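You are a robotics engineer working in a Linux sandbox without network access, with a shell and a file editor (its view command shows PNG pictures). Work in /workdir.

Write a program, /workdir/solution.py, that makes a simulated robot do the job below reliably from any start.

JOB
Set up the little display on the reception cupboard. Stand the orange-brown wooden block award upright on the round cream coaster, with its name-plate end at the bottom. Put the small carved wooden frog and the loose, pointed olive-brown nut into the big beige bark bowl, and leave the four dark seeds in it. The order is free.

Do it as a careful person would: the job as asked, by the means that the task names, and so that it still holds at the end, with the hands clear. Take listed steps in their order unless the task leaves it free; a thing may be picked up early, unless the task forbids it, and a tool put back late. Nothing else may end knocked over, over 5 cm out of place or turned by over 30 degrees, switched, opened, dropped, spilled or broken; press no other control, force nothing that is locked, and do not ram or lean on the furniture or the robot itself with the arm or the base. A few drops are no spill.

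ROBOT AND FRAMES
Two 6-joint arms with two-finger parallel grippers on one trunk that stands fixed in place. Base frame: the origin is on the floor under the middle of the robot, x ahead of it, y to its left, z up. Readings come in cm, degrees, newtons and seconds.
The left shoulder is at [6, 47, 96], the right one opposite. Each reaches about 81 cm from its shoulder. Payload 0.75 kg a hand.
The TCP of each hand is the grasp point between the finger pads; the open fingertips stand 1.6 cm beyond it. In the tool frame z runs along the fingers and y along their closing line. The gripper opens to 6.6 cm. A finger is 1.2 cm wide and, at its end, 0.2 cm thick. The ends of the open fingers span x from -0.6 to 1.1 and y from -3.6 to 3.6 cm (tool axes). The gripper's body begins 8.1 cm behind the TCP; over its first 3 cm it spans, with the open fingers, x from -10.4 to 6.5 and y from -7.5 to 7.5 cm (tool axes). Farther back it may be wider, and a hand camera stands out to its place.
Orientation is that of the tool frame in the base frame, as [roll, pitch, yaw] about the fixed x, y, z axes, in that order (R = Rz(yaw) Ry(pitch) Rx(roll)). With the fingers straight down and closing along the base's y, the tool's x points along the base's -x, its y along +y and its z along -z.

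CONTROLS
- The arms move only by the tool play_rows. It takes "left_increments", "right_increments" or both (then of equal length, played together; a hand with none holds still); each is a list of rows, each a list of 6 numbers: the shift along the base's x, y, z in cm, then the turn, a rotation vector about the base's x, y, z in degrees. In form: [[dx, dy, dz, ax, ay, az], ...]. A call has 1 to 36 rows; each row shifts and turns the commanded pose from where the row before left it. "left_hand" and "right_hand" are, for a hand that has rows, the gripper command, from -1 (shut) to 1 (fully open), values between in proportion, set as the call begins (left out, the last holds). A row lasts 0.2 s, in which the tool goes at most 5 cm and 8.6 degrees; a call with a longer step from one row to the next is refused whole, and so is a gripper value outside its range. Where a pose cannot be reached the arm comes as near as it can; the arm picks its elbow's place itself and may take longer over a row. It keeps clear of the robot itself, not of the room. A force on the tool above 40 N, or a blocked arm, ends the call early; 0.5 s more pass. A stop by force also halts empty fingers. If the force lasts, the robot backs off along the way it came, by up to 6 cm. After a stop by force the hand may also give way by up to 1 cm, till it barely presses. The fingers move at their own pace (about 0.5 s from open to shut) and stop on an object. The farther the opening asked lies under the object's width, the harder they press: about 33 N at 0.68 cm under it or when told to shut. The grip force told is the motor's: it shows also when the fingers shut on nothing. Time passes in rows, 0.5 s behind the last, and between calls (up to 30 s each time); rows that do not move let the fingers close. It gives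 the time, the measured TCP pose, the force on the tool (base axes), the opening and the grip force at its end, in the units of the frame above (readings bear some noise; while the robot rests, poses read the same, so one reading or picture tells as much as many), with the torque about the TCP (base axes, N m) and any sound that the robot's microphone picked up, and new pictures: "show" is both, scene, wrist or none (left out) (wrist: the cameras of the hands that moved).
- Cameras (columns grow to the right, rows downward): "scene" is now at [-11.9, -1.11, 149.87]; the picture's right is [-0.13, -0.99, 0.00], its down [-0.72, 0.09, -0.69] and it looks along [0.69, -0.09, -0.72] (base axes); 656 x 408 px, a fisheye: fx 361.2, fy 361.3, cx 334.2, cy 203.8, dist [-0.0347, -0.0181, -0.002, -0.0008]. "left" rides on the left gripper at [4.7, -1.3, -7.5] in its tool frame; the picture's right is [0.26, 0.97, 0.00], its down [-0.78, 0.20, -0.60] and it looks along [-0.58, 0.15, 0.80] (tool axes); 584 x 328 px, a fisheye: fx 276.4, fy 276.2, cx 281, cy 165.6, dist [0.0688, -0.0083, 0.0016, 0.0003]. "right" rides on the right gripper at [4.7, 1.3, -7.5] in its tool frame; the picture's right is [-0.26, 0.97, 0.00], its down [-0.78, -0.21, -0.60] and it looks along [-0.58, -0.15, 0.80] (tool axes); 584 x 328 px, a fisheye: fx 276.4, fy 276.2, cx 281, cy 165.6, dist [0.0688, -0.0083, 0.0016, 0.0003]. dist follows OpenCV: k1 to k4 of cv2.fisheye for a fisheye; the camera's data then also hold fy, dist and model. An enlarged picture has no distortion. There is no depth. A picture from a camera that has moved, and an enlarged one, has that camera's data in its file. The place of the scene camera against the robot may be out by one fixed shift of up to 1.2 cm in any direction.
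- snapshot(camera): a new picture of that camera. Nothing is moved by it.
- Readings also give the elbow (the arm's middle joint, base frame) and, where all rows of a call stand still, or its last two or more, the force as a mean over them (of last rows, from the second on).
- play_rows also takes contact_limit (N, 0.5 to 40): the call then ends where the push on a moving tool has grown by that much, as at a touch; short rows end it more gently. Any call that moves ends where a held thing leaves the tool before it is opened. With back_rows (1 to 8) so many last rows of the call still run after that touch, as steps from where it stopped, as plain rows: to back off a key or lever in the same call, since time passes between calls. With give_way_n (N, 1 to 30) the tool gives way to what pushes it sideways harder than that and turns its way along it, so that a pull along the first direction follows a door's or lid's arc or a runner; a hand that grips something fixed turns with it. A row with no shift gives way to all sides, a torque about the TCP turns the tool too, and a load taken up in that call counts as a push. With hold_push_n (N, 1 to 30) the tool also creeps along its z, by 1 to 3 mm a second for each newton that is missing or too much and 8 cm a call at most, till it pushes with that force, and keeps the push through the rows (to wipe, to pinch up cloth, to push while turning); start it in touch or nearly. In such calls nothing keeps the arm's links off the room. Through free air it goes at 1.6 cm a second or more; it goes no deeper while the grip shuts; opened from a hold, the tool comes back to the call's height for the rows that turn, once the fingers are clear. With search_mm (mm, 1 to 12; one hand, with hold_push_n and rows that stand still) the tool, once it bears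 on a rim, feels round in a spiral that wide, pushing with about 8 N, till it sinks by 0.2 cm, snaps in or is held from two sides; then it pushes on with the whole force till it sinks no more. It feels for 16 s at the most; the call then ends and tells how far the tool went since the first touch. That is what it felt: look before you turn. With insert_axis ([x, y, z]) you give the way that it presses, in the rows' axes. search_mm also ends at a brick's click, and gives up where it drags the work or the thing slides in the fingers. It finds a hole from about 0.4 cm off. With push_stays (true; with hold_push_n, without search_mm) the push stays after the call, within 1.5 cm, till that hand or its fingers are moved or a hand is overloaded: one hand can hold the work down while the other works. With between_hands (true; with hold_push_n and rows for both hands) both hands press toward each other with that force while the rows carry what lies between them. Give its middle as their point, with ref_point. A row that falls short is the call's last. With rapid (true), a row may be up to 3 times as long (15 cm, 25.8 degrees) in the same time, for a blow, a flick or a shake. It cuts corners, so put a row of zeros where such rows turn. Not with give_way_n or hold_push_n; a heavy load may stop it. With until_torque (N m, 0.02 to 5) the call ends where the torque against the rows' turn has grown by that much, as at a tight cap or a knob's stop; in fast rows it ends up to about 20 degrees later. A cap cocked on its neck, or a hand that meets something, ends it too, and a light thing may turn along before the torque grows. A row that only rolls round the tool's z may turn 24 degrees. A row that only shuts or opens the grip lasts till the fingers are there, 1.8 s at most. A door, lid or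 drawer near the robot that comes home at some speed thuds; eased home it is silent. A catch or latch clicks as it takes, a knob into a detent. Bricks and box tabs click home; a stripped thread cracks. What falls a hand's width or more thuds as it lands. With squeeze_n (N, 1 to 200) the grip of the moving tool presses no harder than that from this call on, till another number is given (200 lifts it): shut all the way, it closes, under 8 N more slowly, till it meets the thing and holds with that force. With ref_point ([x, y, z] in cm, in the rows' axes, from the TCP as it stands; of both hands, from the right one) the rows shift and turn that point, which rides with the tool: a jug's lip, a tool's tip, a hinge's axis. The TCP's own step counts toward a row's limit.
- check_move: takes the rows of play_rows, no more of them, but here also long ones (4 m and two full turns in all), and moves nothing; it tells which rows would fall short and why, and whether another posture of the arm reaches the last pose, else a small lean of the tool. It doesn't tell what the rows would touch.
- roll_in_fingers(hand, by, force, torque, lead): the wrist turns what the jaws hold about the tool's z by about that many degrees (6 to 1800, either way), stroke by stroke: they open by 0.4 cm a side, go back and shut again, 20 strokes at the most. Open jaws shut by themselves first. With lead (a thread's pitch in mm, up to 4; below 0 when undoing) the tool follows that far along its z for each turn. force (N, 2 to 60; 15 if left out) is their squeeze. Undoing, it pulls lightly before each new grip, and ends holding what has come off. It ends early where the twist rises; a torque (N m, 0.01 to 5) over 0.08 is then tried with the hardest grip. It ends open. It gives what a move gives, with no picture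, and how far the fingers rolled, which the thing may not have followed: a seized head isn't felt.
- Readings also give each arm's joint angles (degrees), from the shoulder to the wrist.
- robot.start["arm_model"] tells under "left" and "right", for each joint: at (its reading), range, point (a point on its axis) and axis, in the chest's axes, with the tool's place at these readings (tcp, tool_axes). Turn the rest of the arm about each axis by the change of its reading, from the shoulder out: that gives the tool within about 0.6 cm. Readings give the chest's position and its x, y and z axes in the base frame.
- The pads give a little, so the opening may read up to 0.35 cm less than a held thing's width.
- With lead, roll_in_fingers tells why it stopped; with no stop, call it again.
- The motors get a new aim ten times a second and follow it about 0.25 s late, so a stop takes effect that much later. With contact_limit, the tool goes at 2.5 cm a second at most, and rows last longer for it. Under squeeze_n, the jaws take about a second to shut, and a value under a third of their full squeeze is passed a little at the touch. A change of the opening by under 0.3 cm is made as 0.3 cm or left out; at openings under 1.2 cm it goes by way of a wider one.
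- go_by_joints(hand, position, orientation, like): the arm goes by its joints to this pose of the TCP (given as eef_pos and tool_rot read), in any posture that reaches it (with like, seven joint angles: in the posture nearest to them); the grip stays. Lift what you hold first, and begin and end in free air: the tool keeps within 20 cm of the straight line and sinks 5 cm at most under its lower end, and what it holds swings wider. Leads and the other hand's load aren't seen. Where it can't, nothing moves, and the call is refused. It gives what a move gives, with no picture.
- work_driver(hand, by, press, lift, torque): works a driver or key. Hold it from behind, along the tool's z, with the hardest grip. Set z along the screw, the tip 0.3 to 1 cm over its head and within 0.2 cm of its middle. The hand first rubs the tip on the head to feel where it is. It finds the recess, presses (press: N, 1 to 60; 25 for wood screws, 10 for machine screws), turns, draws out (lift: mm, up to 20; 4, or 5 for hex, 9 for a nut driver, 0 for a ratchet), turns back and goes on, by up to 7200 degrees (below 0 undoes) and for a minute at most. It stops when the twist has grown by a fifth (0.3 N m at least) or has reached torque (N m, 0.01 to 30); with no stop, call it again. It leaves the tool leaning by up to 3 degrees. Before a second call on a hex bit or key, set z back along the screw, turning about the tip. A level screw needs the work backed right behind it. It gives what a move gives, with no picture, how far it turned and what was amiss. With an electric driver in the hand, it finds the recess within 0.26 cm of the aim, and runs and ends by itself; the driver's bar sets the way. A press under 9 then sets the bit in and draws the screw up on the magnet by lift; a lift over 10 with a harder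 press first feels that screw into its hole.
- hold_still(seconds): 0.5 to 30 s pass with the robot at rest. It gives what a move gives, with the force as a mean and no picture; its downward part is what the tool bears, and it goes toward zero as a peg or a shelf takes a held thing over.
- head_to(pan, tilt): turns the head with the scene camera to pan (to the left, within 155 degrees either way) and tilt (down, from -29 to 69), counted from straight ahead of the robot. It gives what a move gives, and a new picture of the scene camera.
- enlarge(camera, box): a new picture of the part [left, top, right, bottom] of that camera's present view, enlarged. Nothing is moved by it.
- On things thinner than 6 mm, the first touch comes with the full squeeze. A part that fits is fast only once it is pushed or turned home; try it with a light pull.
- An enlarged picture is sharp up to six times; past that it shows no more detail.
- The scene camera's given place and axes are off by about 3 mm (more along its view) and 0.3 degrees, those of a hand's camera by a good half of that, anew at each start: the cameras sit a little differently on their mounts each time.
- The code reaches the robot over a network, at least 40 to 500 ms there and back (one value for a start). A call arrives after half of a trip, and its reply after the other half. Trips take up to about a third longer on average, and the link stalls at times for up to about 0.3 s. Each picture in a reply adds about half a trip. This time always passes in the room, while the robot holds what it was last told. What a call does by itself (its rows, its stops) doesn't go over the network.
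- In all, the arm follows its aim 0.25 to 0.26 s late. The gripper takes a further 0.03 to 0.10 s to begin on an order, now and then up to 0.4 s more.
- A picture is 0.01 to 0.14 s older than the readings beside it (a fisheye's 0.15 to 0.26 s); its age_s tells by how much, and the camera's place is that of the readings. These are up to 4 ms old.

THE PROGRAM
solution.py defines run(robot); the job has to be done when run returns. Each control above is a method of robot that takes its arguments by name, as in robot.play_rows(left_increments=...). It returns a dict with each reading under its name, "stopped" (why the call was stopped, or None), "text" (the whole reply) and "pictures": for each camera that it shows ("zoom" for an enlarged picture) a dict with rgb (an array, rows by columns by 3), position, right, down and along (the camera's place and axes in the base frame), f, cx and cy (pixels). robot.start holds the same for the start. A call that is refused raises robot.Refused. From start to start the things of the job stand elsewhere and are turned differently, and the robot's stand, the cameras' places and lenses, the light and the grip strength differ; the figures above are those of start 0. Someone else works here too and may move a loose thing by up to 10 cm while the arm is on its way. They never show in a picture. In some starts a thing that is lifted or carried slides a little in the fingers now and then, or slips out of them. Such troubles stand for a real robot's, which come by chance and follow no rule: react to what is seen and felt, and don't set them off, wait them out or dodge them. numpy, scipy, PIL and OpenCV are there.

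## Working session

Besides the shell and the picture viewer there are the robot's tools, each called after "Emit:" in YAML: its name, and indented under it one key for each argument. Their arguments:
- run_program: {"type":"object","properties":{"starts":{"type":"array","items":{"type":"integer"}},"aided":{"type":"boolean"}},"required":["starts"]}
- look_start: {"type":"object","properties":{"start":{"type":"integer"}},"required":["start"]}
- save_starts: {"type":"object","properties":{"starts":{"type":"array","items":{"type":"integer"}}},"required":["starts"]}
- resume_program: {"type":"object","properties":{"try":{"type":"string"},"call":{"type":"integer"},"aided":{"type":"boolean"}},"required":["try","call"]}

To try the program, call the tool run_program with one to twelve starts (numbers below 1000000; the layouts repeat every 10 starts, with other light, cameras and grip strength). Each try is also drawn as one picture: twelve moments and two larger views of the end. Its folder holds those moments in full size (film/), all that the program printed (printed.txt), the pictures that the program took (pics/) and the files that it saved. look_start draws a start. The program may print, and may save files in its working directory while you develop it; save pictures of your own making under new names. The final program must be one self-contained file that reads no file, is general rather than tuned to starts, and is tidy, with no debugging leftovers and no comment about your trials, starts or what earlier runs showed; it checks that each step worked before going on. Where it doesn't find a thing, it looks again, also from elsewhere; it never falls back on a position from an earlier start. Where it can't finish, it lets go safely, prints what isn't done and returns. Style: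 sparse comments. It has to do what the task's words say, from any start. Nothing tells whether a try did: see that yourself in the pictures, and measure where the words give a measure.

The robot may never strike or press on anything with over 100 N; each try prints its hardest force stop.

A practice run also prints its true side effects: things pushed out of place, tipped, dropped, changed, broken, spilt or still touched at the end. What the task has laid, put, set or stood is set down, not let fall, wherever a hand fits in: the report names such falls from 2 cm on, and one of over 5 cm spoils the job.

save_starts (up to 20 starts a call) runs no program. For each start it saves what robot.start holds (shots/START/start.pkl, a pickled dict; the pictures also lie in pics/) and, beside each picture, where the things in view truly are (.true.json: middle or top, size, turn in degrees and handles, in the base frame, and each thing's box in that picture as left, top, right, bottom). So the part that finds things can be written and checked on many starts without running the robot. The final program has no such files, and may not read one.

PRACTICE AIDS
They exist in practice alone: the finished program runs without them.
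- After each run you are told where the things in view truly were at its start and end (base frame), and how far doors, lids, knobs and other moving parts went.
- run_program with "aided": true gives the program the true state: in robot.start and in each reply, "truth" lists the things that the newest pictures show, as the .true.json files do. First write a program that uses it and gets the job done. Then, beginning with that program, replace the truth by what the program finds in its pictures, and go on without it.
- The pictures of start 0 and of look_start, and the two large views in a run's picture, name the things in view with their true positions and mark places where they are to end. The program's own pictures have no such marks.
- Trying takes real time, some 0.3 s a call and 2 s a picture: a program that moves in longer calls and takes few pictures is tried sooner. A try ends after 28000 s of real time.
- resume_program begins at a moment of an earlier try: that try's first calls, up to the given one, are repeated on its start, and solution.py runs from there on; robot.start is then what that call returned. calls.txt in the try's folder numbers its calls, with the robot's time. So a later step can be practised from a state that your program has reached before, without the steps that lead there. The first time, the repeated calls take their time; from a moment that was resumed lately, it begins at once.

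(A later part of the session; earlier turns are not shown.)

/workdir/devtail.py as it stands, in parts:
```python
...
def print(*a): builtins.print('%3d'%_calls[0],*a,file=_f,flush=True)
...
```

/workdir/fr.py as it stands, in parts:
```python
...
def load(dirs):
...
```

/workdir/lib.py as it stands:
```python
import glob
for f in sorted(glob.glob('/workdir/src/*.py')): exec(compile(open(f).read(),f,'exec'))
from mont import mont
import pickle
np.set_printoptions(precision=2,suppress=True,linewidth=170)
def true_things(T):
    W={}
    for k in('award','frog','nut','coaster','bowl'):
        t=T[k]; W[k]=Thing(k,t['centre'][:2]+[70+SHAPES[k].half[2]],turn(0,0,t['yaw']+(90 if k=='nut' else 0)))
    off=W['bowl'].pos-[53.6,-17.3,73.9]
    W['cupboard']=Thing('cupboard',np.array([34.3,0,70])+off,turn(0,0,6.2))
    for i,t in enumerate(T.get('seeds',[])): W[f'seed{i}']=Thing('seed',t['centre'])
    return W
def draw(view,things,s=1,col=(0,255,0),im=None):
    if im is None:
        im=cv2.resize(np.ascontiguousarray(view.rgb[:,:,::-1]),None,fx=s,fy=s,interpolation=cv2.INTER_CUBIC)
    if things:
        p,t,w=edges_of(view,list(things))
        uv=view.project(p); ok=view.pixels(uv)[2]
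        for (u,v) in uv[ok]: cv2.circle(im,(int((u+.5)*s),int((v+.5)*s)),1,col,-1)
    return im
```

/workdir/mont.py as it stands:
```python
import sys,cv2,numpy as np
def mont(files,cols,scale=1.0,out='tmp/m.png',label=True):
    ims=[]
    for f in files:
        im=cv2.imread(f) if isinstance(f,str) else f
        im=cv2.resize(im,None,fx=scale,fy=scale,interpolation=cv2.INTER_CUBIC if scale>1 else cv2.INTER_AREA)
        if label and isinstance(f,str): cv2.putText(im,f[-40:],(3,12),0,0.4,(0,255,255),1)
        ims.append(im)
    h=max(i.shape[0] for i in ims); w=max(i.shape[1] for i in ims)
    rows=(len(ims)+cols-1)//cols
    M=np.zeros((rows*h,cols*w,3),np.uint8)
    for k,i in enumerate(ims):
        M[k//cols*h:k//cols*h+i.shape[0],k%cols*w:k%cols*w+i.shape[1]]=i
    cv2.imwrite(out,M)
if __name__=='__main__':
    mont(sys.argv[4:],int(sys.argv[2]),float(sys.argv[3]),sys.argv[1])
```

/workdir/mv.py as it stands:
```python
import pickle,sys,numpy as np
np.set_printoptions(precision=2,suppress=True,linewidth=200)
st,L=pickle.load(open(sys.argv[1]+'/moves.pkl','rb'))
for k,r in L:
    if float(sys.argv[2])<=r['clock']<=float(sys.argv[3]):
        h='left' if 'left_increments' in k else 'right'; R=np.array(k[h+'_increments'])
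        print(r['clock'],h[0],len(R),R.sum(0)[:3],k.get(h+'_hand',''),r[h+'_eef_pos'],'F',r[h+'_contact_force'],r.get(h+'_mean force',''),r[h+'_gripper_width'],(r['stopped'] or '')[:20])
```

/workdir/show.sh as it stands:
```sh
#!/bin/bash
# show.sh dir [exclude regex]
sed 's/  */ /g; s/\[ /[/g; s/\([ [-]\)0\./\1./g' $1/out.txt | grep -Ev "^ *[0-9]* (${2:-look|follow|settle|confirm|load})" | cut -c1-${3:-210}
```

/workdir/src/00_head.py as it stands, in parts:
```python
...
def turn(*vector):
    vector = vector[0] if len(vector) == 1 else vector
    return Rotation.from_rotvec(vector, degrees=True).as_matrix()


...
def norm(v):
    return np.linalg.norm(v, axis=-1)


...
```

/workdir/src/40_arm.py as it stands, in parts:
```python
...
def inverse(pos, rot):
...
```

```bash
cd /workdir && ./show.sh runs/012_start2 'look|follow|settle|confirm' 190
```

```text
 5 SURVEY t=8 cupboard [34.2 . 70. ] y7 s0.90 | bowl [52.9 -17.7 73.9] y-0 s0.83 | award [41.9 3.6 76.3] y2 s0.83 | coaster [43.4 26.3 70.2] y0 s0.98 | frog [43.9 -35.5 72.5] y-136 s0.72 | n
 5 PLAN left nut left c3.8 g3.4 lean-40 tilt0 o5.7 [48.6 13.8 71.2]
 20 shut 2.49 hand moved [.2 .1 -.1]
 22 load nut d [-. . -.4] [-2.5 -.3 6. ] w 2.49 at [54.5 21.6 73.4] sc0.89 true [55.4, 22.2, 73.1] 3
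 24 load nut d [. -. -.1] [1.7 -.3 -1.6] w 2.44 at [38.7 12.9 73.1] sc0.88 true [39.8, 13.3, 73.0] 6
 32 lower [.3 -.2 -.9] calls 4 base z 70.00
 42 SURVEY t=88 seeds 4 [('b', .83), ('a', .86), ('a', .82), ('c', .97), ('f', .73), ('n', .81)]
 42 PLAN left award coaster c0.0 g0.0 lean-8 tilt0 o6.6 [43.4 26.3 76.7]
 55 shut 3.97 hand moved [. -. -.]
 57 load award d [-. . .] [.3 -1.1 .2] w 3.97 at [42. 3.8 77. ] sc0.85 true [42.7, 4.2, 77.0] 1
 58 STOP clock: 119.2
left_eef_pos: [45.01, 16.05, 85.4]
left_tool_rot: [176.9, 11.1, 176.9]
left_contact_force: [-2.2, 1.5, .9]
left_wrist_torque: [.06, -.08, -.05]
left_gripper_width: .0
left_finger_force: 25.7
left_joint angles: [42.2, 31.2, .0, 85.7, -11.2, 56.9, 44.9]
left_elbow: [21.3, 33.09, 118
 58 the award slipped out of the fingers
 61 SURVEY t=123 nut [38.9 14.5 71.2] y-6 s0.66 | award [42.7 11.1 76.3] y17 s0.82 seeds 4 [('b', .84), ('c', .98), ('f', .73), ('n', .0)]
 61 PLAN left award coaster c0.0 g0.0 lean0 tilt0 o6.6 [43.4 26.3 76.7]
 73 shut 3.97 hand moved [-. -. .]
 75 load award d [-. . .] [.2 -.7 .2] w 3.97 at [41.7 11.2 77.2] sc0.86 true [42.5, 11.6, 77.3] 1
 79 load award d [.3 .1 1.7] [.1 -2.7 . ] w 3.97 at [43.7 24.4 79.4] sc0.46 true [44.0, 24.2, 76.4] 6
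 83 load award d [.5 . .1] [. 1.9 . ] w 3.97 at [42.6 29.1 79.2] sc0.69 true [43.3, 29.0, 76.4] 4
 87 load award d [-. -. .3] [-. 1. -.2] w 3.97 at [41.5 34.7 78.9] sc0.64 true [42.1, 34.6, 76.4] 3
 91 load award d [. . .] [. . .] w 3.97 at [40.8 39.9 78.9] sc0.53 true [41.2, 39.8, 76.3] 3
 95 load award d [.1 . -.1] [-. -.7 .1] w 3.97 at [40.3 44.9 79.1] sc0.46 true [40.8, 44.7, 76.3] 3
 95 the award does not come to its place
 97 load award d [-. -. 2.1] [. 1.3 .1] w 4.06 at [36.8 36.1 76.6] sc0.51 true [37.2, 37.0, 76.5] 8
104 lower [.2 .1 -.5] calls 3 base z 70.41
112 SURVEY t=195 coaster [39.2 49.7 70.3] y0 s0.82 | nut [37.4 22. 71.2] y-118 s0.85 | award [35.8 35.1 76.3] y10 s0.82 seeds 4 [('b', .84), ('a', .82), ('c', .01), ('f', .73), ('n', .0)]
112 PLAN left award coaster c0.0 g0.0 lean0 tilt0 o6.6 [39.2 49.7 76.8]
123 shut 3.97 hand moved [.1 -. .1]
125 load award d [-.2 -.1 .1] [.4 -2.8 -.1] w 3.97 at [36. 35.1 77.9] sc0.69 true [36.7, 35.7, 78.0] 1
129 load award d [.1 .1 -. ] [-.7 1.7 -.1] w 3.97 at [39. 49.4 78.1] sc0.53 true [39.7, 50.0, 78.0] 3
133 lower [.1 -. -.1] calls 2 base z 71.25
156 SURVEY t=285 seeds 4 [('b', .84), ('a', .49), ('c', .12), ('f', .74), ('n', .85)]
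156 PLAN left nut right c0.7 g0.0 lean8 tilt0 o5.4 [39.9 2.7 71.2]
168 shut 2.38 hand moved [. -. -.]
170 load nut d [-.2 .1 . ] [-3.1 1.4 -.5] w 2.38 at [37.8 22. 73.3] sc0.84 true [38.5, 22.4, 73.5] 6
172 load nut d [. -. .] [.1 .3 -.4] w 2.35 at [39.8 3. 72. ] sc0.71 true [40.6, 3.6, 72.2] 4
179 lower [.1 -.2 -.9] calls 4 base z 69.93
204 SURVEY t=386 seeds 4 [('b', .84), ('c', .04), ('f', .74), ('n', .83), ('n', .75)]
204 PLAN right nut bowl c0.3 g0.2 lean-16 tilt-0 o5.4 [51.9 -10.3 72.4]
217 shut 2.55 hand moved [-. . .]
219 load nut d [. -. -.3] [.1 3.1 .8] w 2.55 at [40.1 2.3 73. ] sc0.89 true [40.9, 2.6, 72.8] 2
223 load nut d [. . -.2] [-1.9 .4 3. ] w 2.44 at [52.9 -10. 80.8] sc0.72 true [53.4, -9.8, 80.7] 8
230 lower [.3 .2 -.6] calls 3 base z 71.33
255 SURVEY t=495 seeds 4 [('b', .84), ('c', .15), ('f', .73)]
255 PLAN right frog bowl c0.6 g0.0 lean-8 tilt0 o5.1 [53.8 -24.7 73.7]
267 shut 2.29 hand moved [.1 .1 -. ]
269 load frog d [-.1 -. -. ] [.2 -1.1 -.3] w 2.29 at [44.2 -35.4 74.6] sc0.79 true [44.7, -35.0, 74.6] 0
270 STOP clock: 527.7
left_eef_pos: [29.62, 49.45, 108.27]
left_tool_rot: [174.0, .8, 178.1]
left_contact_force: [-1.6, .2, -2.5]
left_wrist_torque: [-.05, -.3, -.03]
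left_gripper_width: 6.55
left_finger_force: .2
left_joint angles: [-.9, -23.8, .0, 109.4, -6.0, 93.3, -3.2]
left_elbow: [-.7, 46.89, 
270 the frog slipped out of the fingers
290 SURVEY t=587 frog [42.4 -33.6 71.2] y-115 s0.64 tilt90 seeds 4 [('b', .84), ('c', .11)]
290 PLAN right frog bowl c1.9 g0.2 lean16 tilt0 o6.6 [57.2 -22. 72.4]
301 shut 4.64 hand moved [. . -.]
303 load frog d [-.2 -. .2] [. -.8 .1] w 4.61 at [42.8 -33.4 73. ] sc0.40 true [43.4, -33.4, 73.2] 90
307 load frog d [. -. .1] [.1 .1 .1] w 4.61 at [51.1 -24.4 79.8] sc0.34 true [51.8, -24.4, 80.0] 89
314 lower [.2 .1 -.1] calls 2 base z 71.96
337 SURVEY t=696 seeds 4 [('b', .85), ('c', .15)]
337 nothing that is left can be found and reached
354 SURVEY t=745 award [50.7 -35. 72. ] y96 s0.58 tilt90 seeds 4 [('b', .84), ('c', .11)]
354 nothing that is left can be found and reached
354 not done: award
354 END clock 745 cpu 151
```

View /workdir/runs/012_start2/film.png

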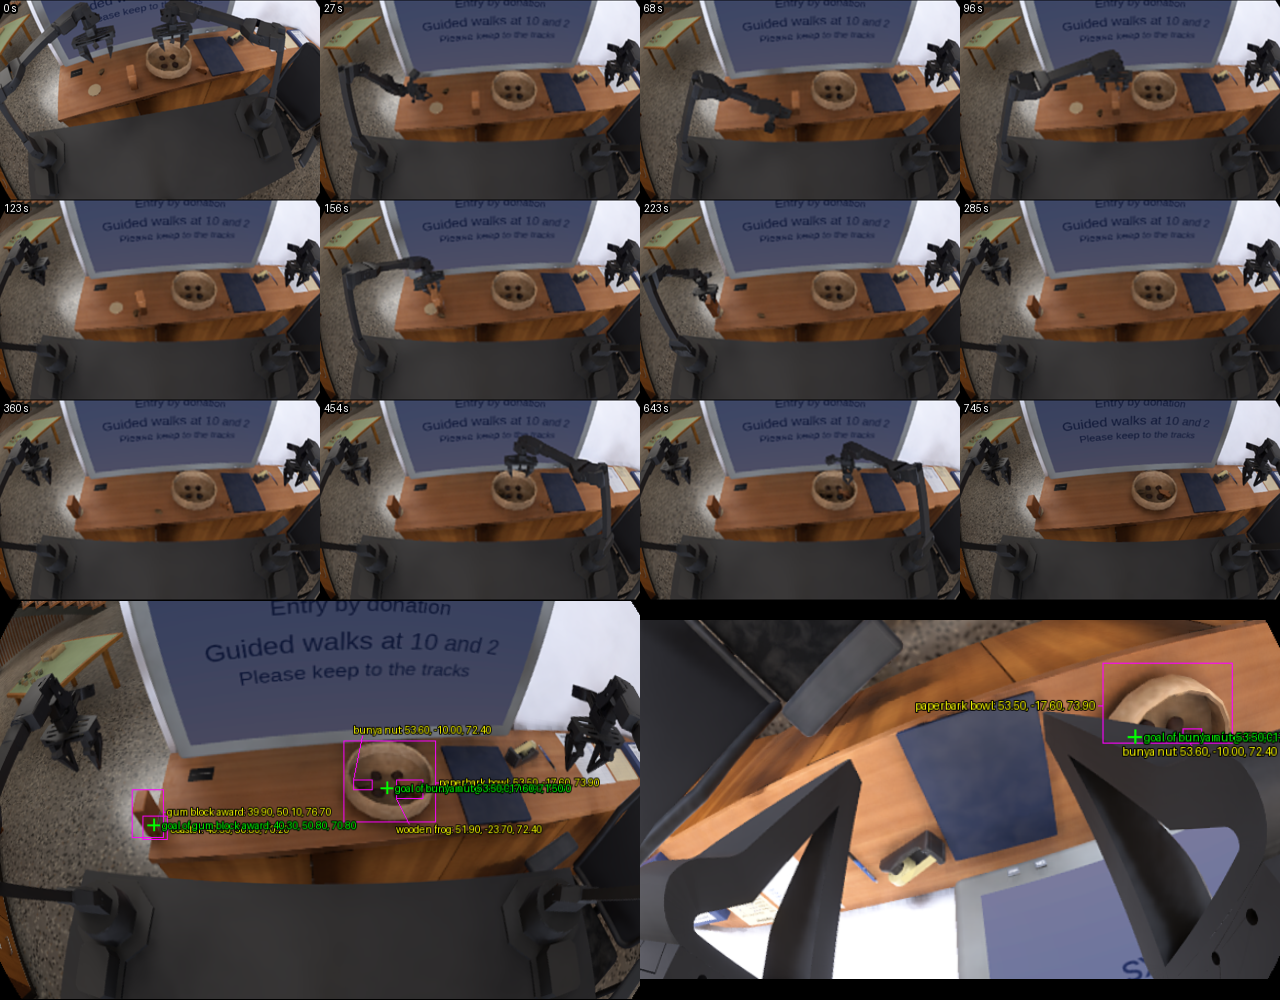

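```bash
cd /workdir && cat runs/012_start2/printed.txt | head; python3 mv.py runs/012_start2 108 160 | sed 's/  */ /g' | cut -c1-150; sed -n '56,60p' runs/012_start2/calls.txt | cut -c1-200; python3 - <<'E'
import pickle
st,L=pickle.load(open('runs/012_start2/moves.pkl','rb'))
print([(r['clock'],r['stopped']) for k,r in L if r['stopped']])
E
```

```text
108.9 l 4 [-0.25 -0.19 -0.37] [43.19, 3.36, 79.48] F [-10.9, 15.8, 2.2] 6.58 
110.1 l 3 [0.23 0.05 0.21] [43.28, 3.32, 79.61] F [-15.3, 20.9, 2.5] 6.58 
111.3 l 3 [-0.14 0.2 -1.17] [43.22, 3.35, 78.85] F [1.6, -3.1, 4.3] 6.58 
112.5 l 2 [0. 0. 0.] -1.0 [43.22, 3.32, 78.84] F [5.0, -8.3, 7.0] [3.94, -6.06, 6.46] 3.97 
114.3 l 6 [ 0.48 -0.75 4.5 ] [43.11, 3.4, 79.57] F [2.7, -3.9, -12.6] 3.97 
119.2 l 21 [ 1.28 22.68 1.06] [45.01, 16.05, 85.4] F [-2.2, 1.5, 0.9] 0.0 stopped in row 12 (l
122.8 l 15 [-16.22 33. 22.84] [29.16, 48.95, 108.51] F [2.5, -1.3, -8.9] 0.0 
127.8 l 2 [0. 0. 0.] 1.0 [29.1, 48.98, 108.59] F [-1.2, 0.1, -9.2] [0.51, -0.09, -8.06] 6.61 
131.8 l 17 [ 13.79 -38.52 -17.92] [42.7, 10.51, 90.72] F [-15.8, 17.3, -4.2] 6.61 
135.0 l 5 [-0.54 0.42 -7.57] [42.19, 10.71, 83.67] F [3.8, -3.6, 5.0] 6.61 
137.5 l 5 [ 1.07 0.23 -1.22] [42.96, 11.13, 81.99] F [-14.7, 14.7, 1.3] 6.61 
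139.9 l 9 [ 0.23 -0.08 1.86] [43.06, 11.21, 82.11] F [14.3, -15.4, -4.8] 6.61 
142.1 l 8 [ 0.01 -0.33 1.36] [43.24, 11.08, 83.4] F [11.5, -11.8, -4.1] 6.61 
144.3 l 8 [-0.62 0.4 -6.1 ] [43.02, 11.07, 79.45] F [3.0, -2.0, 4.2] 6.61 
145.6 l 3 [ 0.35 -0.05 -0.74] [43.04, 11.15, 78.49] F [-9.0, 8.5, 4.6] 6.61 
146.8 l 3 [-0.03 -0.31 0.19] [43.13, 10.91, 78.56] F [-13.2, 15.6, 3.3] 6.61 
148.0 l 2 [0. 0. 0.] -1.0 [43.13, 10.89, 78.57] F [-8.3, 8.6, 2.2] [-9.75, 10.63, 2.71] 3.97 
149.8 l 6 [ 0.46 -0.43 3.88] [42.91, 11.11, 79.55] F [-1.4, 2.3, -13.9] 3.97 
155.2 l 18 [ 1.35 15.65 0.66] [44.83, 24.8, 83.49] F [10.4, -13.6, 9.0] 3.97 
158.3 l 7 [-0.68 4.58 -0.11] [44.48, 29.31, 83.44] F [10.2, -11.1, 6.1] 3.97 
56 114.3 s play_rows
57 114.4 s snapshot
58 119.2 s play_rows
59 122.8 s play_rows
60 122.9 s enlarge
[(119.2, 'stopped in row 12 (left hand): the held thing left the tool; the commanded pose is now the measured one'), (527.7, 'stopped in row 8 (right hand): the held thing left the tool; the commanded pose is now the measured one')]
```

```bash
cd /workdir && python3 mont.py tmp/m.png 3 0.75 runs/012_start2/v075_load.jpg runs/012_start2/v079_load.jpg runs/012_start2/v087_load.jpg runs/012_start2/v097_load.jpg runs/012_start2/v125_load.jpg runs/012_start2/v129_load.jpg runs/012_start2/v022_load.jpg runs/012_start2/v269_load.jpg runs/012_start2/v303_load.jpg; for s in 0 7 1 3 6; do echo == $s; ./show.sh runs/012_start$s 'look|follow|settle|confirm|shut|left_|right_' 150 | grep -v '^left\|^right'; done
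```

```text
== 0
 5 SURVEY t=8 cupboard [38.9 . 70. ] y6 s0.77 | bowl [57.1 -14.6 73.9] y-0 s0.73 | award [49.9 1.7 76.2] y40 s0.76 | coaster [49.3 25.7 70.3] y0 s0.97
 5 PLAN left nut left c1.0 g0.7 lean-32 tilt0 o5.4 [46.4 10.4 71.2]
 20 load nut d [.1 -.1 -.3] [5.2 -3. 3.5] w 2.41 at [57.6 18.2 73. ] sc0.73 true [57.3, 18.7, 72.9] 1
 22 load nut d [.2 -.1 -.1] [2.6 -3.3 -3.5] w 2.41 at [46.1 10.4 73.1] sc0.87 true [46.1, 11.0, 73.0] 3
 27 lower [.3 -.3 -.5] calls 3 base z 70.23
 37 SURVEY t=74 bowl [57.8 -14.7 73.9] y-0 s0.58 seeds 4 [('b', .58), ('a', .76), ('a', .67), ('c', .97), ('f', .65), ('n', .62)]
 37 PLAN left award coaster c2.1 g2.0 lean-8 tilt-12 o6.6 [49.3 25.7 76.8]
 52 load award d [-.1 -. -.2] [.4 -.4 -.2] w 3.94 at [50. 1.7 77. ] sc0.90 true [49.8, 2.4, 77.1] 11
 53 STOP clock: 107.8
 53 the award slipped out of the fingers
 56 SURVEY t=112 bowl [57.1 -14.6 73.9] y-0 s0.72 | award [49.8 4. 76.2] y43 s0.73 seeds 4 [('b', .72), ('c', .97), ('f', .66), ('n', .59)]
 56 PLAN left award coaster c1.3 g1.2 lean-8 tilt-6 o6.6 [49.3 25.7 76.8]
 70 load award d [.1 -. .1] [-.2 .6 -. ] w 3.98 at [49.6 4.3 76.6] sc0.83 true [49.4, 5.0, 76.7] 2
 74 load award d [-. . .4] [-. -1.2 .3] w 3.98 at [49.5 25.4 78.9] sc0.86 true [49.2, 26.0, 79.0] 0
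 82 lower [.1 -. -1. ] calls 4 base z 70.46
 90 SURVEY t=176 seeds 4 [('b', .72), ('a', .77), ('c', .56), ('f', .7), ('n', .61)]
 90 PLAN left nut right c1.1 g0.0 lean0 tilt0 o5.4 [44.4 5.1 71.2]
106 load nut d [. -.2 -.2] [8.4 -1.1 -.3] w 2.52 at [46.5 10.2 73. ] sc0.69 true [46.3, 10.8, 72.8] 2
108 load nut d [-. -. .] [.5 -2.2 -.2] w 2.52 at [44.3 5.1 73.3] sc0.69 true [44.6, 5.6, 73.2] 4
117 lower [.3 -.2 -.9] calls 4 base z 69.88
127 SURVEY t=244 bowl [57.8 -14.6 73.9] y-0 s0.60 seeds 4 [('b', .6), ('a', .78), ('c', .66), ('f', .68), ('n', .69), ('n', .55)]
127 PLAN right nut bowl c1.1 g0.8 lean-32 tilt0 o5.4 [57.8 -7.6 72.4]
142 load nut d [-.1 -.1 -.2] [4.3 .6 -1.5] w 2.55 at [44.4 4.6 72.6] sc0.87 true [44.7, 5.1, 72.5] 4
146 load nut d [. . .] [. . .] w 2.55 at [57.9 -6.9 80.5] sc0.87 true [58.2, -6.2, 80.5] 9
155 lower [.2 .1 -.4] calls 3 base z 71.69
160 the nut is not where it was seen
165 SURVEY t=318 nut [59.2 -7.2 72.4] y-105 s0.56 tilt180 seeds 4 [('b', .73), ('a', .78), ('c', .65), ('f', .67)]
165 PLAN right frog bowl c0.6 g0.3 lean-16 tilt0 o5.1 [58.7 -21.6 73.7]
179 load frog d [.2 -.1 -.3] [. -.6 -.3] w 2.28 at [43.8 -26.8 74.7] sc0.62 true [43.8, -26.2, 74.4] 0
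183 load frog d [.1 -. .5] [.3 -2.4 -.2] w 2.28 at [58.1 -21.6 80.5] sc0.78 true [58.2, -20.8, 80.2] 2
184 the right hand ended 1.9 cm off its aim
186 load frog d [. -. -.] [.2 -.3 -.1] w 2.28 at [56. -33.6 74.8] sc0.81 true [55.9, -33.2, 74.6] 1
192 lower [. . -.2] calls 2 base z 70.79
206 SURVEY t=426 frog [57.5 -34.9 71.5] y-52 s0.66 tilt152 seeds 4 [('b', .73), ('a', .78), ('c', .57), ('f', .43)]
206 PLAN right frog bowl c1.4 g0.0 lean0 tilt0 o5.1 [51.3 -14.6 72.7]
219 load frog d [.2 -.1 -1.2] [.1 2.4 -.3] w 2.31 at [56.5 -33.5 74.4] sc0.63 true [56.3, -33.1, 74.8] 13
223 load frog d [. . .] [. . .] w 2.31 at [51.6 -14.9 80.5] sc0.66 true [51.5, -14.4, 81.0] 15
230 lower [.1 .1 -.2] calls 2 base z 71.92
238 SURVEY t=492 seeds 4 [('b', .74), ('a', .78), ('c', .65)]
238 END clock 492 cpu 95
== 7
 5 SURVEY t=9 cupboard [35.9 -. 70. ] y5 s0.91 | bowl [54.3 -16.9 73.9] y-0 s0.88 | award [45.2 6.5 76.2] y67 s0.76 | coaster [40.6 14.4 70.2] y0 s0.9
 5 PLAN left award coaster c0.2 g0.0 lean8 tilt0 o6.6 [40.6 14.4 76.7]
 22 load award d [.3 -. . ] [-.1 1.4 -.1] w 3.96 at [44.7 6.5 76.8] sc0.75 true [44.0, 6.3, 76.7] 2
 26 load award d [. . .] [. . .] w 3.96 at [40.9 14.2 79.5] sc0.59 true [40.3, 14.1, 79.5] 1
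 33 lower [.3 -.1 -.9] calls 4 base z 70.60
 41 SURVEY t=73 seeds 4 [('b', .88), ('a', .81), ('c', .56), ('f', .59), ('n', .7)]
 41 PLAN left nut right c12.4 g11.7 lean-32 tilt10 o4.9 [42.4 -4.9 71.2]
 55 load nut d [. . -.1] [1.5 .4 6.7] w 2.51 at [56.2 7.7 72.5] sc0.82 true [55.3, 7.3, 72.4] 4
 57 load nut d [. . .] [. . .] w 2.51 at [42.4 -2.2 73.2] sc0.88 true [41.4, -2.4, 73.2] 4
 64 lower [.2 -.3 -.7] calls 3 base z 70.14
 74 SURVEY t=135 seeds 4 [('b', .88), ('a', .8), ('c', .55), ('f', .58), ('n', .79), ('n', .74)]
 74 PLAN right nut bowl c0.3 g0.1 lean8 tilt0 o5.4 [46.9 -16. 72.4]
 83 the right hand ended 1.6 cm off its aim
 88 SURVEY t=165 seeds 4 [('b', .88), ('a', .8), ('c', .54), ('f', .58), ('n', .79), ('n', .75)]
 88 PLAN right nut bowl c0.3 g0.0 lean8 tilt0 o5.4 [47. -15. 72.4]
 95 the right hand ended 2.4 cm off its aim
100 SURVEY t=192 seeds 4 [('b', .88), ('a', .79), ('c', .53), ('f', .6), ('n', .79), ('n', .75)]
100 PLAN right nut bowl c0.3 g0.1 lean0 tilt0 o5.4 [54.3 -23.9 72.4]
117 load nut d [.1 -.1 .2] [4.4 3. 3. ] w 2.66 at [41.6 -2.1 72.2] sc0.52 true [40.5, -2.9, 72.4] 1
121 load nut d [-.1 -.1 .2] [4. 1. -2.4] w 2.66 at [47.2 -14.8 81. ] sc0.79 true [46.0, -15.2, 81.3] 6
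130 lower [.3 .1 -.9] calls 4 base z 70.85
135 the nut is not where it was seen
138 SURVEY t=263 nut [52.5 -10.4 72.4] y-161 s0.43 tiltnan seeds 4 [('b', .89), ('a', .8), ('c', .54), ('f', .56)]
138 PLAN right frog bowl c0.5 g0.0 lean8 tilt0 o5.1 [47.3 -16.9 73.7]
150 load frog d [. -. -.] [.1 .1 -.1] w 2.29 at [42.2 -32.8 74.5] sc0.41 true [41.9, -33.6, 74.4] 0
151 STOP clock: 295.0
151 the frog slipped out of the fingers
156 SURVEY t=302 frog [40.6 -32.3 71.2] y76 s0.82 tilt90 seeds 4 [('b', .88), ('a', .8), ('c', .54)]
156 PLAN right frog bowl c2.3 g0.0 lean0 tilt0 o6.6 [50.1 -21.2 72.4]
169 load frog d [-. .1 .2] [-.3 -1.9 .7] w 4.64 at [40.9 -32.2 73.1] sc0.57 true [40.4, -32.9, 73.2] 90
173 load frog d [. . -.1] [-.2 .5 .8] w 4.64 at [50.1 -21.5 79.7] sc0.75 true [49.0, -21.6, 79.8] 91
181 lower [.3 .1 -.1] calls 2 base z 72.29
189 SURVEY t=379 seeds 4 [('b', .89), ('a', .8), ('c', .51)]
189 END clock 379 cpu 89
== 1
 5 SURVEY t=9 cupboard [34.4 -. 70. ] y6 s0.94 | bowl [53.1 -17. 73.9] y-0 s0.88 | award [41.6 -.4 76.3] y31 s0.84 | coaster [38.1 20.8 70.2] y-0 s0.9
 5 PLAN left award coaster c0.5 g0.5 lean-8 tilt-6 o6.6 [38.1 20.8 76.7]
 22 load award d [.2 -. .1] [-.1 2.8 . ] w 4.03 at [41.4 -.3 76.6] sc0.64 true [41.8, -.5, 76.7] 0
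 26 load award d [. . .] [. . .] w 4.03 at [38.1 20.3 79.9] sc0.69 true [38.6, 20.1, 80.0] 4
 34 lower [.3 . -.9] calls 4 base z 70.45
 42 SURVEY t=90 seeds 4 [('b', .88), ('a', .77), ('c', .65), ('f', .75), ('n', .87)]
 42 PLAN left nut right c1.6 g0.9 lean0 tilt-6 o5.7 [40.1 2.6 71.2]
 57 load nut d [-.2 .1 .3] [-4.2 4.4 1.8] w 2.58 at [43.6 30. 72.9] sc0.79 true [44.1, 29.6, 73.2] 0
 59 load nut d [. . .] [. . .] w 2.56 at [40.1 3.2 72. ] sc0.66 true [40.6, 2.8, 72.3] 6
 69 lower [.2 -.2 -1.4] calls 4 base z 69.63
 79 SURVEY t=188 seeds 4 [('b', .88), ('a', .76), ('c', .56), ('f', .75), ('n', .81), ('n', .8)]
 79 PLAN right nut bowl c0.4 g0.2 lean-16 tilt0 o5.4 [52.1 -9.5 72.4]
 96 load nut d [.1 -.2 -.3] [8.6 3. 1. ] w 2.54 at [40.4 2.3 73. ] sc0.78 true [41.1, 1.7, 72.7] 1
100 load nut d [. -. .] [.4 1.2 -.3] w 2.54 at [54.1 -24. 81.1] sc0.73 true [54.6, -25.2, 80.9] 11
108 lower [.3 .1 -.3] calls 3 base z 71.54
118 SURVEY t=276 seeds 4 [('b', .88), ('a', .76), ('c', .55), ('f', .75)]
118 PLAN right frog bowl c0.7 g0.0 lean-8 tilt0 o5.1 [46.1 -16. 73.7]
130 load frog d [. -.1 -.3] [-.1 1.3 -.4] w 2.29 at [43.9 -34.7 74.8] sc0.64 true [44.6, -35.1, 74.5] 0
134 load frog d [-.1 -.1 . ] [-.1 -.2 -.4] w 2.29 at [46.2 -16.3 80.9] sc0.76 true [46.6, -16.7, 80.6] 2
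143 lower [.2 .2 -.5] calls 3 base z 71.57
151 SURVEY t=357 seeds 4 [('b', .88), ('a', .76), ('c', .56)]
151 END clock 357 cpu 63
== 3
 5 SURVEY t=9 cupboard [34.2 . 70. ] y7 s0.88 | bowl [53.2 -17.9 73.9] y-0 s0.83 | award [41.9 -2.7 76.3] y28 s0.72 | coaster [45.2 26. 70.3] y0 s0.98
 5 PLAN left award coaster c1.4 g1.3 lean-16 tilt-6 o6.6 [45.2 26. 76.8]
 22 load award d [.2 . -.1] [-.2 1.2 . ] w 4.0 at [41.5 -2.1 76.7] sc0.63 true [42.1, -1.4, 76.7] 0
 23 STOP clock: 44.8
 23 the left arm was stopped: stopped in row 3 (left hand): the force on the tool passed its limit at 40 N (the readings are from after the stop); the
 25 load award d [-.1 .1 -.1] [.1 -1. .4] w 3.97 at [39.6 2.9 76.6] sc0.61 true [40.2, 3.4, 76.6] 3
 32 lower [-. . -.7] calls 3 base z 70.29
 40 SURVEY t=73 seeds 4 [('b', .84), ('a', .73), ('a', .72), ('c', .98), ('f', .71), ('n', .81)]
 40 PLAN left award coaster c0.0 g0.0 lean0 tilt0 o6.6 [45.2 26. 76.8]
 56 load award d [-.1 . -. ] [.5 -2.3 .2] w 3.97 at [39.6 3.2 76.8] sc0.57 true [40.1, 3.8, 76.8] 2
 60 load award d [.2 .1 . ] [-.1 1.9 .2] w 3.97 at [44.8 25.5 79.4] sc0.60 true [45.3, 26.3, 79.6] 2
 66 lower [.1 -.1 -1.1] calls 4 base z 70.40
 74 SURVEY t=131 seeds 4 [('b', .84), ('a', .79), ('c', .67), ('f', .73), ('n', .83)]
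 74 PLAN left nut right c0.6 g0.2 lean-16 tilt0 o5.4 [39.9 2.7 71.2]
 89 load nut d [.4 -. -.6] [.3 -1.9 1.7] w 2.45 at [47.9 10.6 73.3] sc0.67 true [48.9, 11.5, 72.9] 0
 91 load nut d [. . .] [. . .] w 2.45 at [40.1 2.7 73.1] sc0.68 true [41.1, 3.7, 72.5] 1
 98 lower [.2 -.3 -.3] calls 3 base z 70.54
108 SURVEY t=188 seeds 4 [('b', .84), ('a', .79), ('c', .57), ('f', .71), ('n', .7), ('n', .65)]
108 PLAN right nut bowl c0.4 g0.2 lean-16 tilt0 o5.4 [52.2 -10.4 72.4]
122 load nut d [.2 -.1 -.4] [6.1 -2.6 -.5] w 2.48 at [40.5 2.6 73. ] sc0.84 true [41.2, 3.0, 72.8] 1
126 load nut d [-. -. .] [2.7 -.3 -.1] w 2.48 at [55.1 -24.8 81. ] sc0.78 true [55.6, -24.6, 80.7] 4
132 lower [.2 .1 -.2] calls 2 base z 71.62
137 the nut is not where it was seen
142 SURVEY t=256 nut [55.7 -25.3 72.4] y-78 s0.77 seeds 4 [('b', .84), ('a', .78), ('c', .52), ('f', .69)]
142 PLAN right frog bowl c0.7 g0.0 lean-8 tilt0 o5.1 [46.2 -16.9 73.7]
155 load frog d [-.1 . -. ] [-. -.7 -. ] w 2.29 at [41.2 -31.6 74.6] sc0.71 true [41.7, -31.2, 74.6] 0
159 load frog d [. . -.] [. .9 .1] w 2.29 at [46.3 -17.1 81. ] sc0.76 true [46.8, -16.6, 80.9] 1
167 lower [.2 -.1 -.7] calls 3 base z 71.58
175 SURVEY t=329 seeds 4 [('b', .85), ('a', .78), ('c', .55)]
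175 END clock 329 cpu 54
== 6
 5 SURVEY t=8 cupboard [34.8 -. 70. ] y6 s0.94 | bowl [53.7 -16.7 73.9] y-0 s0.90 | award [38.1 2.8 76.3] y49 s0.76 | coaster [40.2 21.6 70.3] y0 s0.9
 5 PLAN left award coaster c0.1 g0.0 lean0 tilt0 o6.6 [40.2 21.6 76.8]
 22 load award d [. -. .] [-.4 .7 -.3] w 3.95 at [37.9 2.9 77.3] sc0.67 true [37.7, 2.4, 77.3] 1
 26 load award d [. . .4] [-.1 1.3 .3] w 3.95 at [40.4 21.1 79.4] sc0.59 true [40.1, 20.6, 79.5] 2
 35 lower [. -.3 -.4] calls 3 base z 70.85
 43 SURVEY t=76 coaster [39.9 21.6 70.3] y-0 s0.53 seeds 4 [('b', .91), ('a', .8), ('c', .49), ('f', .75), ('n', .84)]
 43 PLAN left nut right c1.0 g0.4 lean-16 tilt0 o5.4 [40.8 .2 71.2]
 56 load nut d [-.1 -. . ] [2.1 4.4 .8] w 2.58 at [51.5 9.6 72.9] sc0.76 true [51.3, 9.0, 72.9] 1
 58 load nut d [. -. -.1] [-.4 -.5 -.1] w 2.58 at [41.4 -4.6 72.8] sc0.87 true [41.4, -5.1, 72.6] 6
 65 lower [.2 -.2 -1. ] calls 3 base z 69.94
 75 SURVEY t=134 seeds 4 [('b', .91), ('a', .82), ('c', .48), ('f', .75), ('n', .77), ('n', .74)]
 75 PLAN right nut bowl c0.2 g0.0 lean0 tilt0 o5.4 [54.6 -23.6 72.4]
 80 the nut is not where it was seen
 83 SURVEY t=155 nut [41.4 -5.3 71.2] y122 s0.76 seeds 4 [('b', .9), ('a', .81), ('c', .54), ('f', .74)]
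 83 PLAN right nut bowl c0.2 g0.0 lean-8 tilt0 o5.4 [54.7 -24.1 72.4]
 90 the right hand ended 1.6 cm off its aim
 95 SURVEY t=189 coaster [39.9 21.6 70.3] y-0 s0.54 seeds 4 [('b', .9), ('a', .81), ('c', .49), ('f', .75), ('n', .6), ('n', .73)]
 95 PLAN right nut bowl c0.2 g0.0 lean-8 tilt0 o5.4 [54.7 -24.1 72.4]
 98 the nut is not where it was seen
103 SURVEY t=213 nut [41.4 -5.3 71.2] y123 s0.77 seeds 4 [('b', .9), ('a', .81), ('c', .51), ('f', .74)]
103 PLAN right nut bowl c0.2 g0.0 lean-8 tilt-0 o5.4 [54.7 -24.1 72.4]
108 the nut is not where it was seen
113 SURVEY t=245 nut [41.4 -5.3 71.2] y122 s0.76 seeds 4 [('b', .9), ('a', .8), ('c', .52), ('f', .75)]
113 PLAN right nut bowl c0.2 g0.0 lean-8 tilt0 o5.4 [54.7 -24.1 72.4]
128 load nut d [-.2 -. -. ] [1.1 5.6 2. ] w 2.58 at [41.3 -5.6 72.8] sc0.70 true [41.1, -6.1, 72.8] 2
132 load nut d [. . .] [. . .] w 2.58 at [53.7 -23.8 80.8] sc0.71 true [53.5, -24.4, 80.7] 7
139 lower [.3 . -.9] calls 4 base z 71.25
144 the nut is not where it was seen
149 SURVEY t=325 nut [53.9 -24.2 72.4] y93 s0.71 seeds 4 [('b', .91), ('a', .81), ('c', .5), ('f', .76)]
149 PLAN right frog bowl c0.7 g0.1 lean-8 tilt-0 o5.1 [46.8 -15.8 73.7]
162 load frog d [-.1 -.1 -.1] [.2 -1.2 -.3] w 2.28 at [44.7 -34.4 74.6] sc0.73 true [44.6, -35.0, 74.5] 0
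166 load frog d [. -. .4] [.1 1.3 -.1] w 2.28 at [47.4 -15.9 80.8] sc0.73 true [47.1, -16.7, 80.8] 1
174 lower [.2 .1 -.7] calls 3 base z 71.42
182 SURVEY t=396 seeds 4 [('b', .89), ('a', .81), ('c', .51)]
182 END clock 396 cpu 89
```

View /workdir/tmp/m.png

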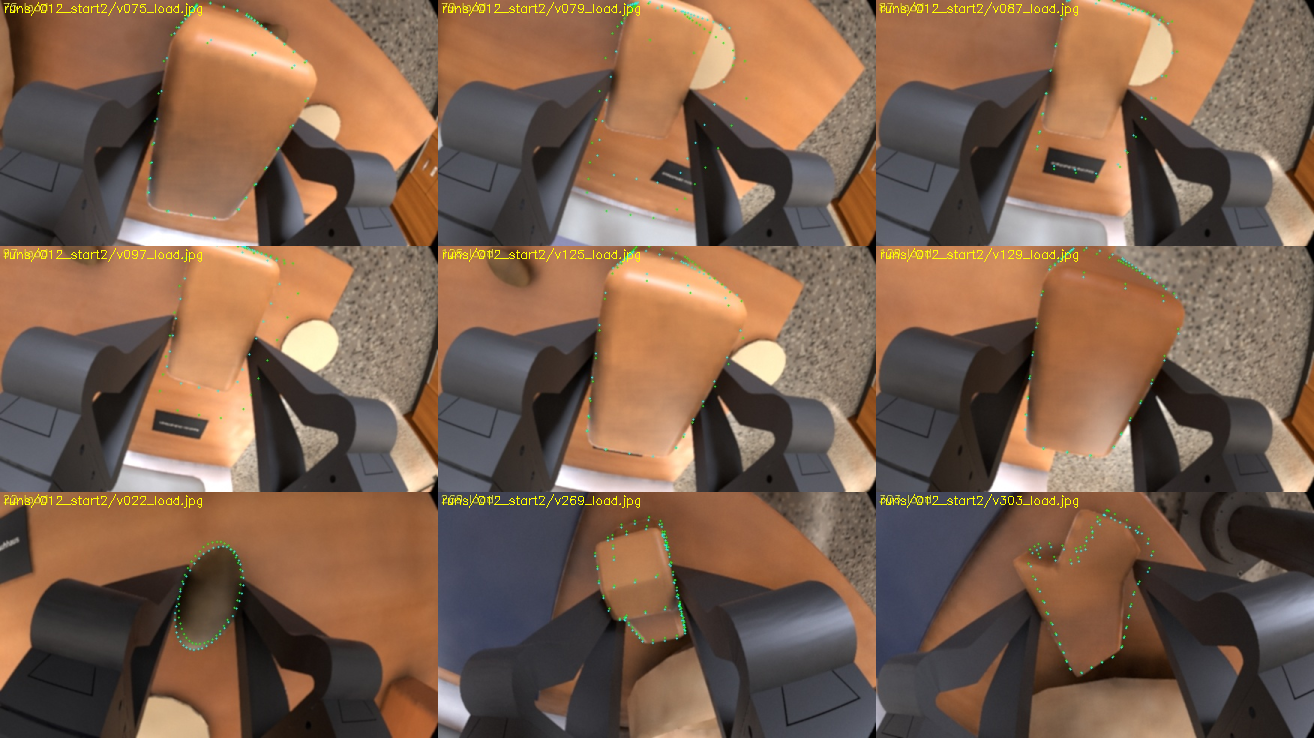

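```bash
cd /workdir && cat > fr3.py <<'E'
from lib import *
import sys
def track(d):
    st,L=pickle.load(open(d+'/moves.pkl','rb')); out=[]
    E=lambda r,h:(np.array(r[h+'_eef_pos'],float)-[6,47 if h=='left' else -47,96],Rotation.from_euler('xyz',r[h+'_tool_rot'],degrees=True).as_matrix())
    C={h:E(st,h) for h in('left','right')}; Q={h:inverse(*C[h]) for h in C}
    for k,r in L:
        h='left' if 'left_increments' in k else 'right'; p,R=C[h]; path=[]
        for row in np.array(k[h+'_increments']): p=p+row[:3]; R=turn(row[3:])@R; path.append(inverse(p,R))
        C[h]=E(r,h) if r['stopped'] else (p,R)
        q=inverse(*E(r,h)); pw,Rw=E(r,h)
        out.append(dict(t=r['clock'],h=h,q=q,dq=q-Q[h],lead=inverse(*C[h])-q,F=np.array(r[h+'_contact_force']),w=r[h+'_gripper_width'],stop=bool(r['stopped']),path=np.array(path),reach=norm((pw-20*Rw[:,2])[:2]),tcp=norm(pw[:2]),n=len(path))); Q[h]=q
    return out
if __name__=='__main__':
    for o in track(sys.argv[1]):
        if float(sys.argv[2])<=o['t']<=float(sys.argv[3]): print(o['t'],o['h'][0],o['n'],'q',o['q'][:3].round(0),'dq',o['dq'][:5].round(1),'lead',o['lead'][:5].round(1),'F',o['F'].round(0),o['w'],'STOP'*o['stop'])
E
python3 fr3.py runs/012_start3 30 60 | sed 's/  */ /g'; echo; python3 fr3.py runs/012_start7 140 165 | sed 's/  */ /g'; grep -a "look r" runs/012_start[67]/out.txt | sed 's/  */ /g; s/runs.012_//' | cut -c1-150 | head -24
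```

```text
30.9 l 5 q [-55. 58. 38.] dq [-0. -0.1 -0.4 -0.1 0.3] lead [ 0.1 -0.2 -2.5 -0.3 1.2] F [-0. 1. -3.] 6.6 
33.3 l 8 q [-54. 61. 40.] dq [ 0.6 3.4 2. 0.5 -5.2] lead [ 0.2 1.5 -3.1 -0.4 1.7] F [-14. 19. 3.] 6.6 
35.2 l 6 q [-55. 61. 38.] dq [-0.2 -0. -2. 0. 1.7] lead [ 0.1 -0.4 -2.7 -0.6 1. ] F [-10. 14. -5.] 6.6 
36.7 l 4 q [-55. 61. 39.] dq [-0.1 -0.1 0.9 -0.1 -1.3] lead [ 0.1 -0.5 -2.6 -0.6 1.4] F [ 18. -24. -4.] 6.6 
38.0 l 3 q [-55. 62. 39.] dq [-0. 0.6 -0.1 0.2 -1.3] lead [ 0.5 1.8 -3.4 -0.6 2. ] F [ 4. -5. 4.] 6.6 
39.5 l 4 q [-54. 62. 39.] dq [ 0.3 0.2 0.1 -0.2 0.8] lead [ 0.3 1.9 -3.8 -0.6 2.3] F [-13. 18. 2.] 6.6 
41.3 l 2 q [-54. 62. 39.] dq [ 0. 0.2 -0.3 0. 0.4] lead [ 0.3 1.7 -3.5 -0.6 1.9] F [ 11. -16. 8.] 4.03 
43.2 l 6 q [-54. 61. 39.] dq [ 0.1 -0.8 0.7 -0.1 1.8] lead [ 0.4 -1.6 -3.5 -0.6 2. ] F [ 5. -9. -12.] 4.0 
44.8 l 29 q [-54. 60. 41.] dq [ 0.3 -1.2 1.7 -0.1 -0.7] lead [0. 0. 0. 0. 0.] F [-21. 30. -2.] 4.0 STOP
47.5 l 8 q [-54. 52. 59.] dq [ 0.3 -8.3 17.5 2.1 -4.2] lead [ 0.3 -2.6 1. 0.1 -0.4] F [ 18. -27. -9.] 3.97 
50.4 l 4 q [-53. 51. 59.] dq [ 0.6 -1.2 0.5 -1.2 -0.5] lead [ 0.4 -2.6 0.9 -0. -0.3] F [ 13. -18. -11.] 3.97 
51.7 l 3 q [-53. 51. 60.] dq [ 0.2 -0.1 0.4 -0.1 -0.5] lead [ 0.3 -0. 1. 0.2 -0.8] F [ 1. -3. 2.] 3.97 
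53.4 l 5 q [-53. 51. 60.] dq [ 0. 0.4 -0. 0.2 -1. ] lead [-0. 0.2 0.4 0.2 -0.1] F [ 4. -4. 0.] 3.97 
54.7 l 3 q [-53. 51. 60.] dq [-0.1 -0. 0.1 0. 0.3] lead [-0. 0.4 0.2 0. 0.3] F [ 0. 0. -0.] 3.97 
56.6 l 6 q [-53. 51. 60.] dq [-0. 0.5 0.5 -0. -0.4] lead [ 0. 0.5 0.6 0.2 -0.3] F [0. 0. 3.] 3.97 
58.5 l 6 q [-53. 52. 60.] dq [-0. 0.3 -0.5 0.1 -0.1] lead [ 0.3 0.9 0.5 0.2 -1.4] F [-10. 12. 8.] 3.97 
59.4 l 1 q [-53. 52. 60.] dq [-0. 0. -0. 0.1 -0.1] lead [ 0.3 0.3 0.4 0.1 -0.6] F [-6. 8. 4.] 3.97 

142.5 r 15 q [32. 26. 79.] dq [ 45.7 51.4 -30.3 -1.2 -20.1] lead [ 0.3 1.1 -1.4 -0.4 0.7] F [-16. -11. -3.] 6.6 
146.9 r 15 q [49. 50. 53.] dq [ 17. 23.5 -26.5 5.1 1.6] lead [-0.4 0.4 -0.7 1.4 -0.2] F [-17. -21. -1.] 6.6 
152.1 r 5 q [50. 55. 58.] dq [ 1.4 4.8 5.3 1.6 -10. ] lead [-0.3 0.6 0. 1.8 -1. ] F [3. 2. 5.] 6.6 
154.1 r 2 q [50. 55. 59.] dq [-0. 0.2 0.7 0.3 -0.8] lead [-0.3 0.4 -0.7 1.5 -0.2] F [5. 4. 3.] 5.39 
155.3 r 3 q [49. 55. 61.] dq [-0.7 -0.1 2.4 -0.1 -2.2] lead [-0.4 -1.3 -0.8 1.5 -0.2] F [16. 18. -5.] 5.39 
156.5 r 2 q [49. 55. 61.] dq [-0. 0. 0. -0. 0.2] lead [-0.4 -1.3 -0.8 1.5 -0.4] F [-4. -4. -4.] 6.6 
159.2 r 10 q [49. 51. 58.] dq [-0. -4.1 -3.3 -0.4 7.6] lead [-0.5 -2.2 -0.3 1.3 -0.5] F [-1. -1. -8.] 6.6 
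164.6 r 24 q [-14. -25. 106.] dq [-63.3 -75.2 48.2 -5.7 29.9] lead [ 1.2 -0.7 0.7 -1.1 -0.9] F [ 2. 1. -8.] 6.6 
start6/out.txt: 78 look r sc0.63 n1 d [ 0.1 0.1 -0.2] [ 0.6 1.2 -2.4] cal [-0.5 0.2 0.1 1.3 0.4 1.5 0.2 0.2 -0. ]
start6/out.txt: 80 look r sc0.60 n1 d [ 0.2 -0. 0.2] [-0.4 -0.5 -0.8] cal [-0.5 0.1 -0. 0.9 0.6 2.3 0.2 0.4 0. ]
start6/out.txt: 86 look r sc0.59 n1 d [-0.1 -0.1 -0.1] [-0.2 -0.2 0.1] cal [-0.4 0.1 0. 0.6 0.5 2.4 0.2 0.3 -0. ]
start6/out.txt: 88 look r sc0.61 n1 d [0.2 0.1 0.1] [0.1 0.1 0.2] cal [-0.5 0. 0. 0.7 0.7 2.2 0.2 0.3 -0. ]
start6/out.txt: 98 look r sc0.59 n1 d [-0.1 -0. -0.1] [ 0. -0. -0.3] cal [-0.5 0. 0. 0.6 0.6 2.3 0.2 0.3 -0. ]
start6/out.txt:106 look r sc0.60 n1 d [ 0. -0.2 -0.1] [-0.1 -0.1 -0. ] cal [-0.5 0. 0. 0.5 0.5 2.3 0.2 0.3 -0. ]
start6/out.txt:108 look r sc0.63 n1 d [ 0. 0.2 -0. ] [0. 0.1 0. ] cal [-0.6 0.1 0. 0.5 0.6 2.3 0.2 0.3 -0. ]
start6/out.txt:116 look r sc0.60 n1 d [-0. -0. 0.1] [-0.1 -0.2 -0.1] cal [-0.5 0.1 0. 0.5 0.6 2.4 0.2 0.3 -0. ]
start6/out.txt:118 look r sc0.61 n1 d [0.1 0.1 0. ] [0.2 0.2 0.1] cal [-0.6 0. -0. 0.6 0.7 2.3 0.3 0.3 -0. ]
start6/out.txt:132 look r sc0.57 n1 d [-0.2 0.2 -0. ] [ 0.1 0.2 -0.1] cal [-0.6 -0. 0. 0.7 0.7 2.3 0.3 0.3 -0. ]
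start6/out.txt:144 look r sc0.61 n1 d [ 0. -0.1 -0. ] [-0.1 -0.1 0. ] cal [-0.6 -0. 0.1 0.7 0.7 2.3 0.3 0.4 -0. ]
start6/out.txt:152 look r sc0.64 n1 d [0. 0.6 0. ] [0.2 0.4 0.2] cal [-0.6 -0. 0.1 0.8 1.1 2.2 0.4 0.5 -0. ]
start6/out.txt:154 look r sc0.62 n1 d [ 0.1 0.1 -0. ] [-0.1 0.2 0.1] cal [-0.5 -0. 0.1 0.8 1.3 2.3 0.6 0.6 -0. ]
start6/out.txt:166 look r sc0.61 n1 d [-0.2 -0.1 -0.1] [-0.1 0.2 -0.1] cal [-0.4 -0. 0.1 0.8 1.4 2.4 0.6 0.6 -0. ]
start6/out.txt:179 look r sc0.65 n1 d [-0. -0.3 -0. ] [-0.1 0.1 -0.3] cal [-0.5 -0. 0.1 0.8 1.4 2.4 0.5 0.7 -0. ]
start7/out.txt: 77 look r sc0.68 n1 d [ 0.2 0.9 -0.2] [ 1.6 -0. 1. ] cal [ 0.3 0.2 -0. 1.3 -0.9 -1. 0.3 0.1 -0. ]
start7/out.txt: 79 look r sc0.64 n1 d [ 1.3 -0.4 -0.1] [ 0.1 -0.2 -0.6] cal [-0.7 0.2 0. 1.6 -1. -1.7 0.5 0.4 -0.1]
start7/out.txt: 81 look r sc0.63 n1 d [0.2 0.1 0.1] [0.3 0.1 0. ] cal [-1. 0.1 -0. 1.8 -1. -2. 0.6 0.5 -0.1]
start7/out.txt: 91 look r sc0.67 n1 d [-0.2 0.1 -0. ] [-0.2 0.2 -0.1] cal [-1. 0.1 -0. 1.7 -0.9 -1.9 0.6 0.6 -0.1]
start7/out.txt: 93 look r sc0.63 n1 d [ 0.1 -0.1 -0.1] [ 0. -0.2 0.3] cal [-1.1 0.1 -0. 1.6 -1. -2.1 0.6 0.6 -0.1]
start7/out.txt:103 look r sc0.64 n1 d [-0.1 0. 0.1] [-0.1 0.3 -0.5] cal [-1.1 0.1 -0. 1.6 -0.9 -1.9 0.6 0.6 -0.1]
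start7/out.txt:105 look r sc0.59 n1 d [ 0.1 0. -0.1] [ 0.1 -0.2 0.5] cal [-1.1 0.1 -0. 1.5 -0.9 -2.1 0.6 0.6 -0.1]
start7/out.txt:121 look r sc0.60 n1 d [-0.3 0.2 -0. ] [-0. 0.3 0.1] cal [-1. 0.1 -0. 1.5 -0.9 -2.1 0.7 0.7 -0.1]
start7/out.txt:135 look r sc0.55 n2 d [-0.3 0. 0. ] [ 0.1 0.2 -0.1] cal [-1.1 0.1 0.1 1.5 -0.9 -2.2 0.5 0.8 -0.1]
```

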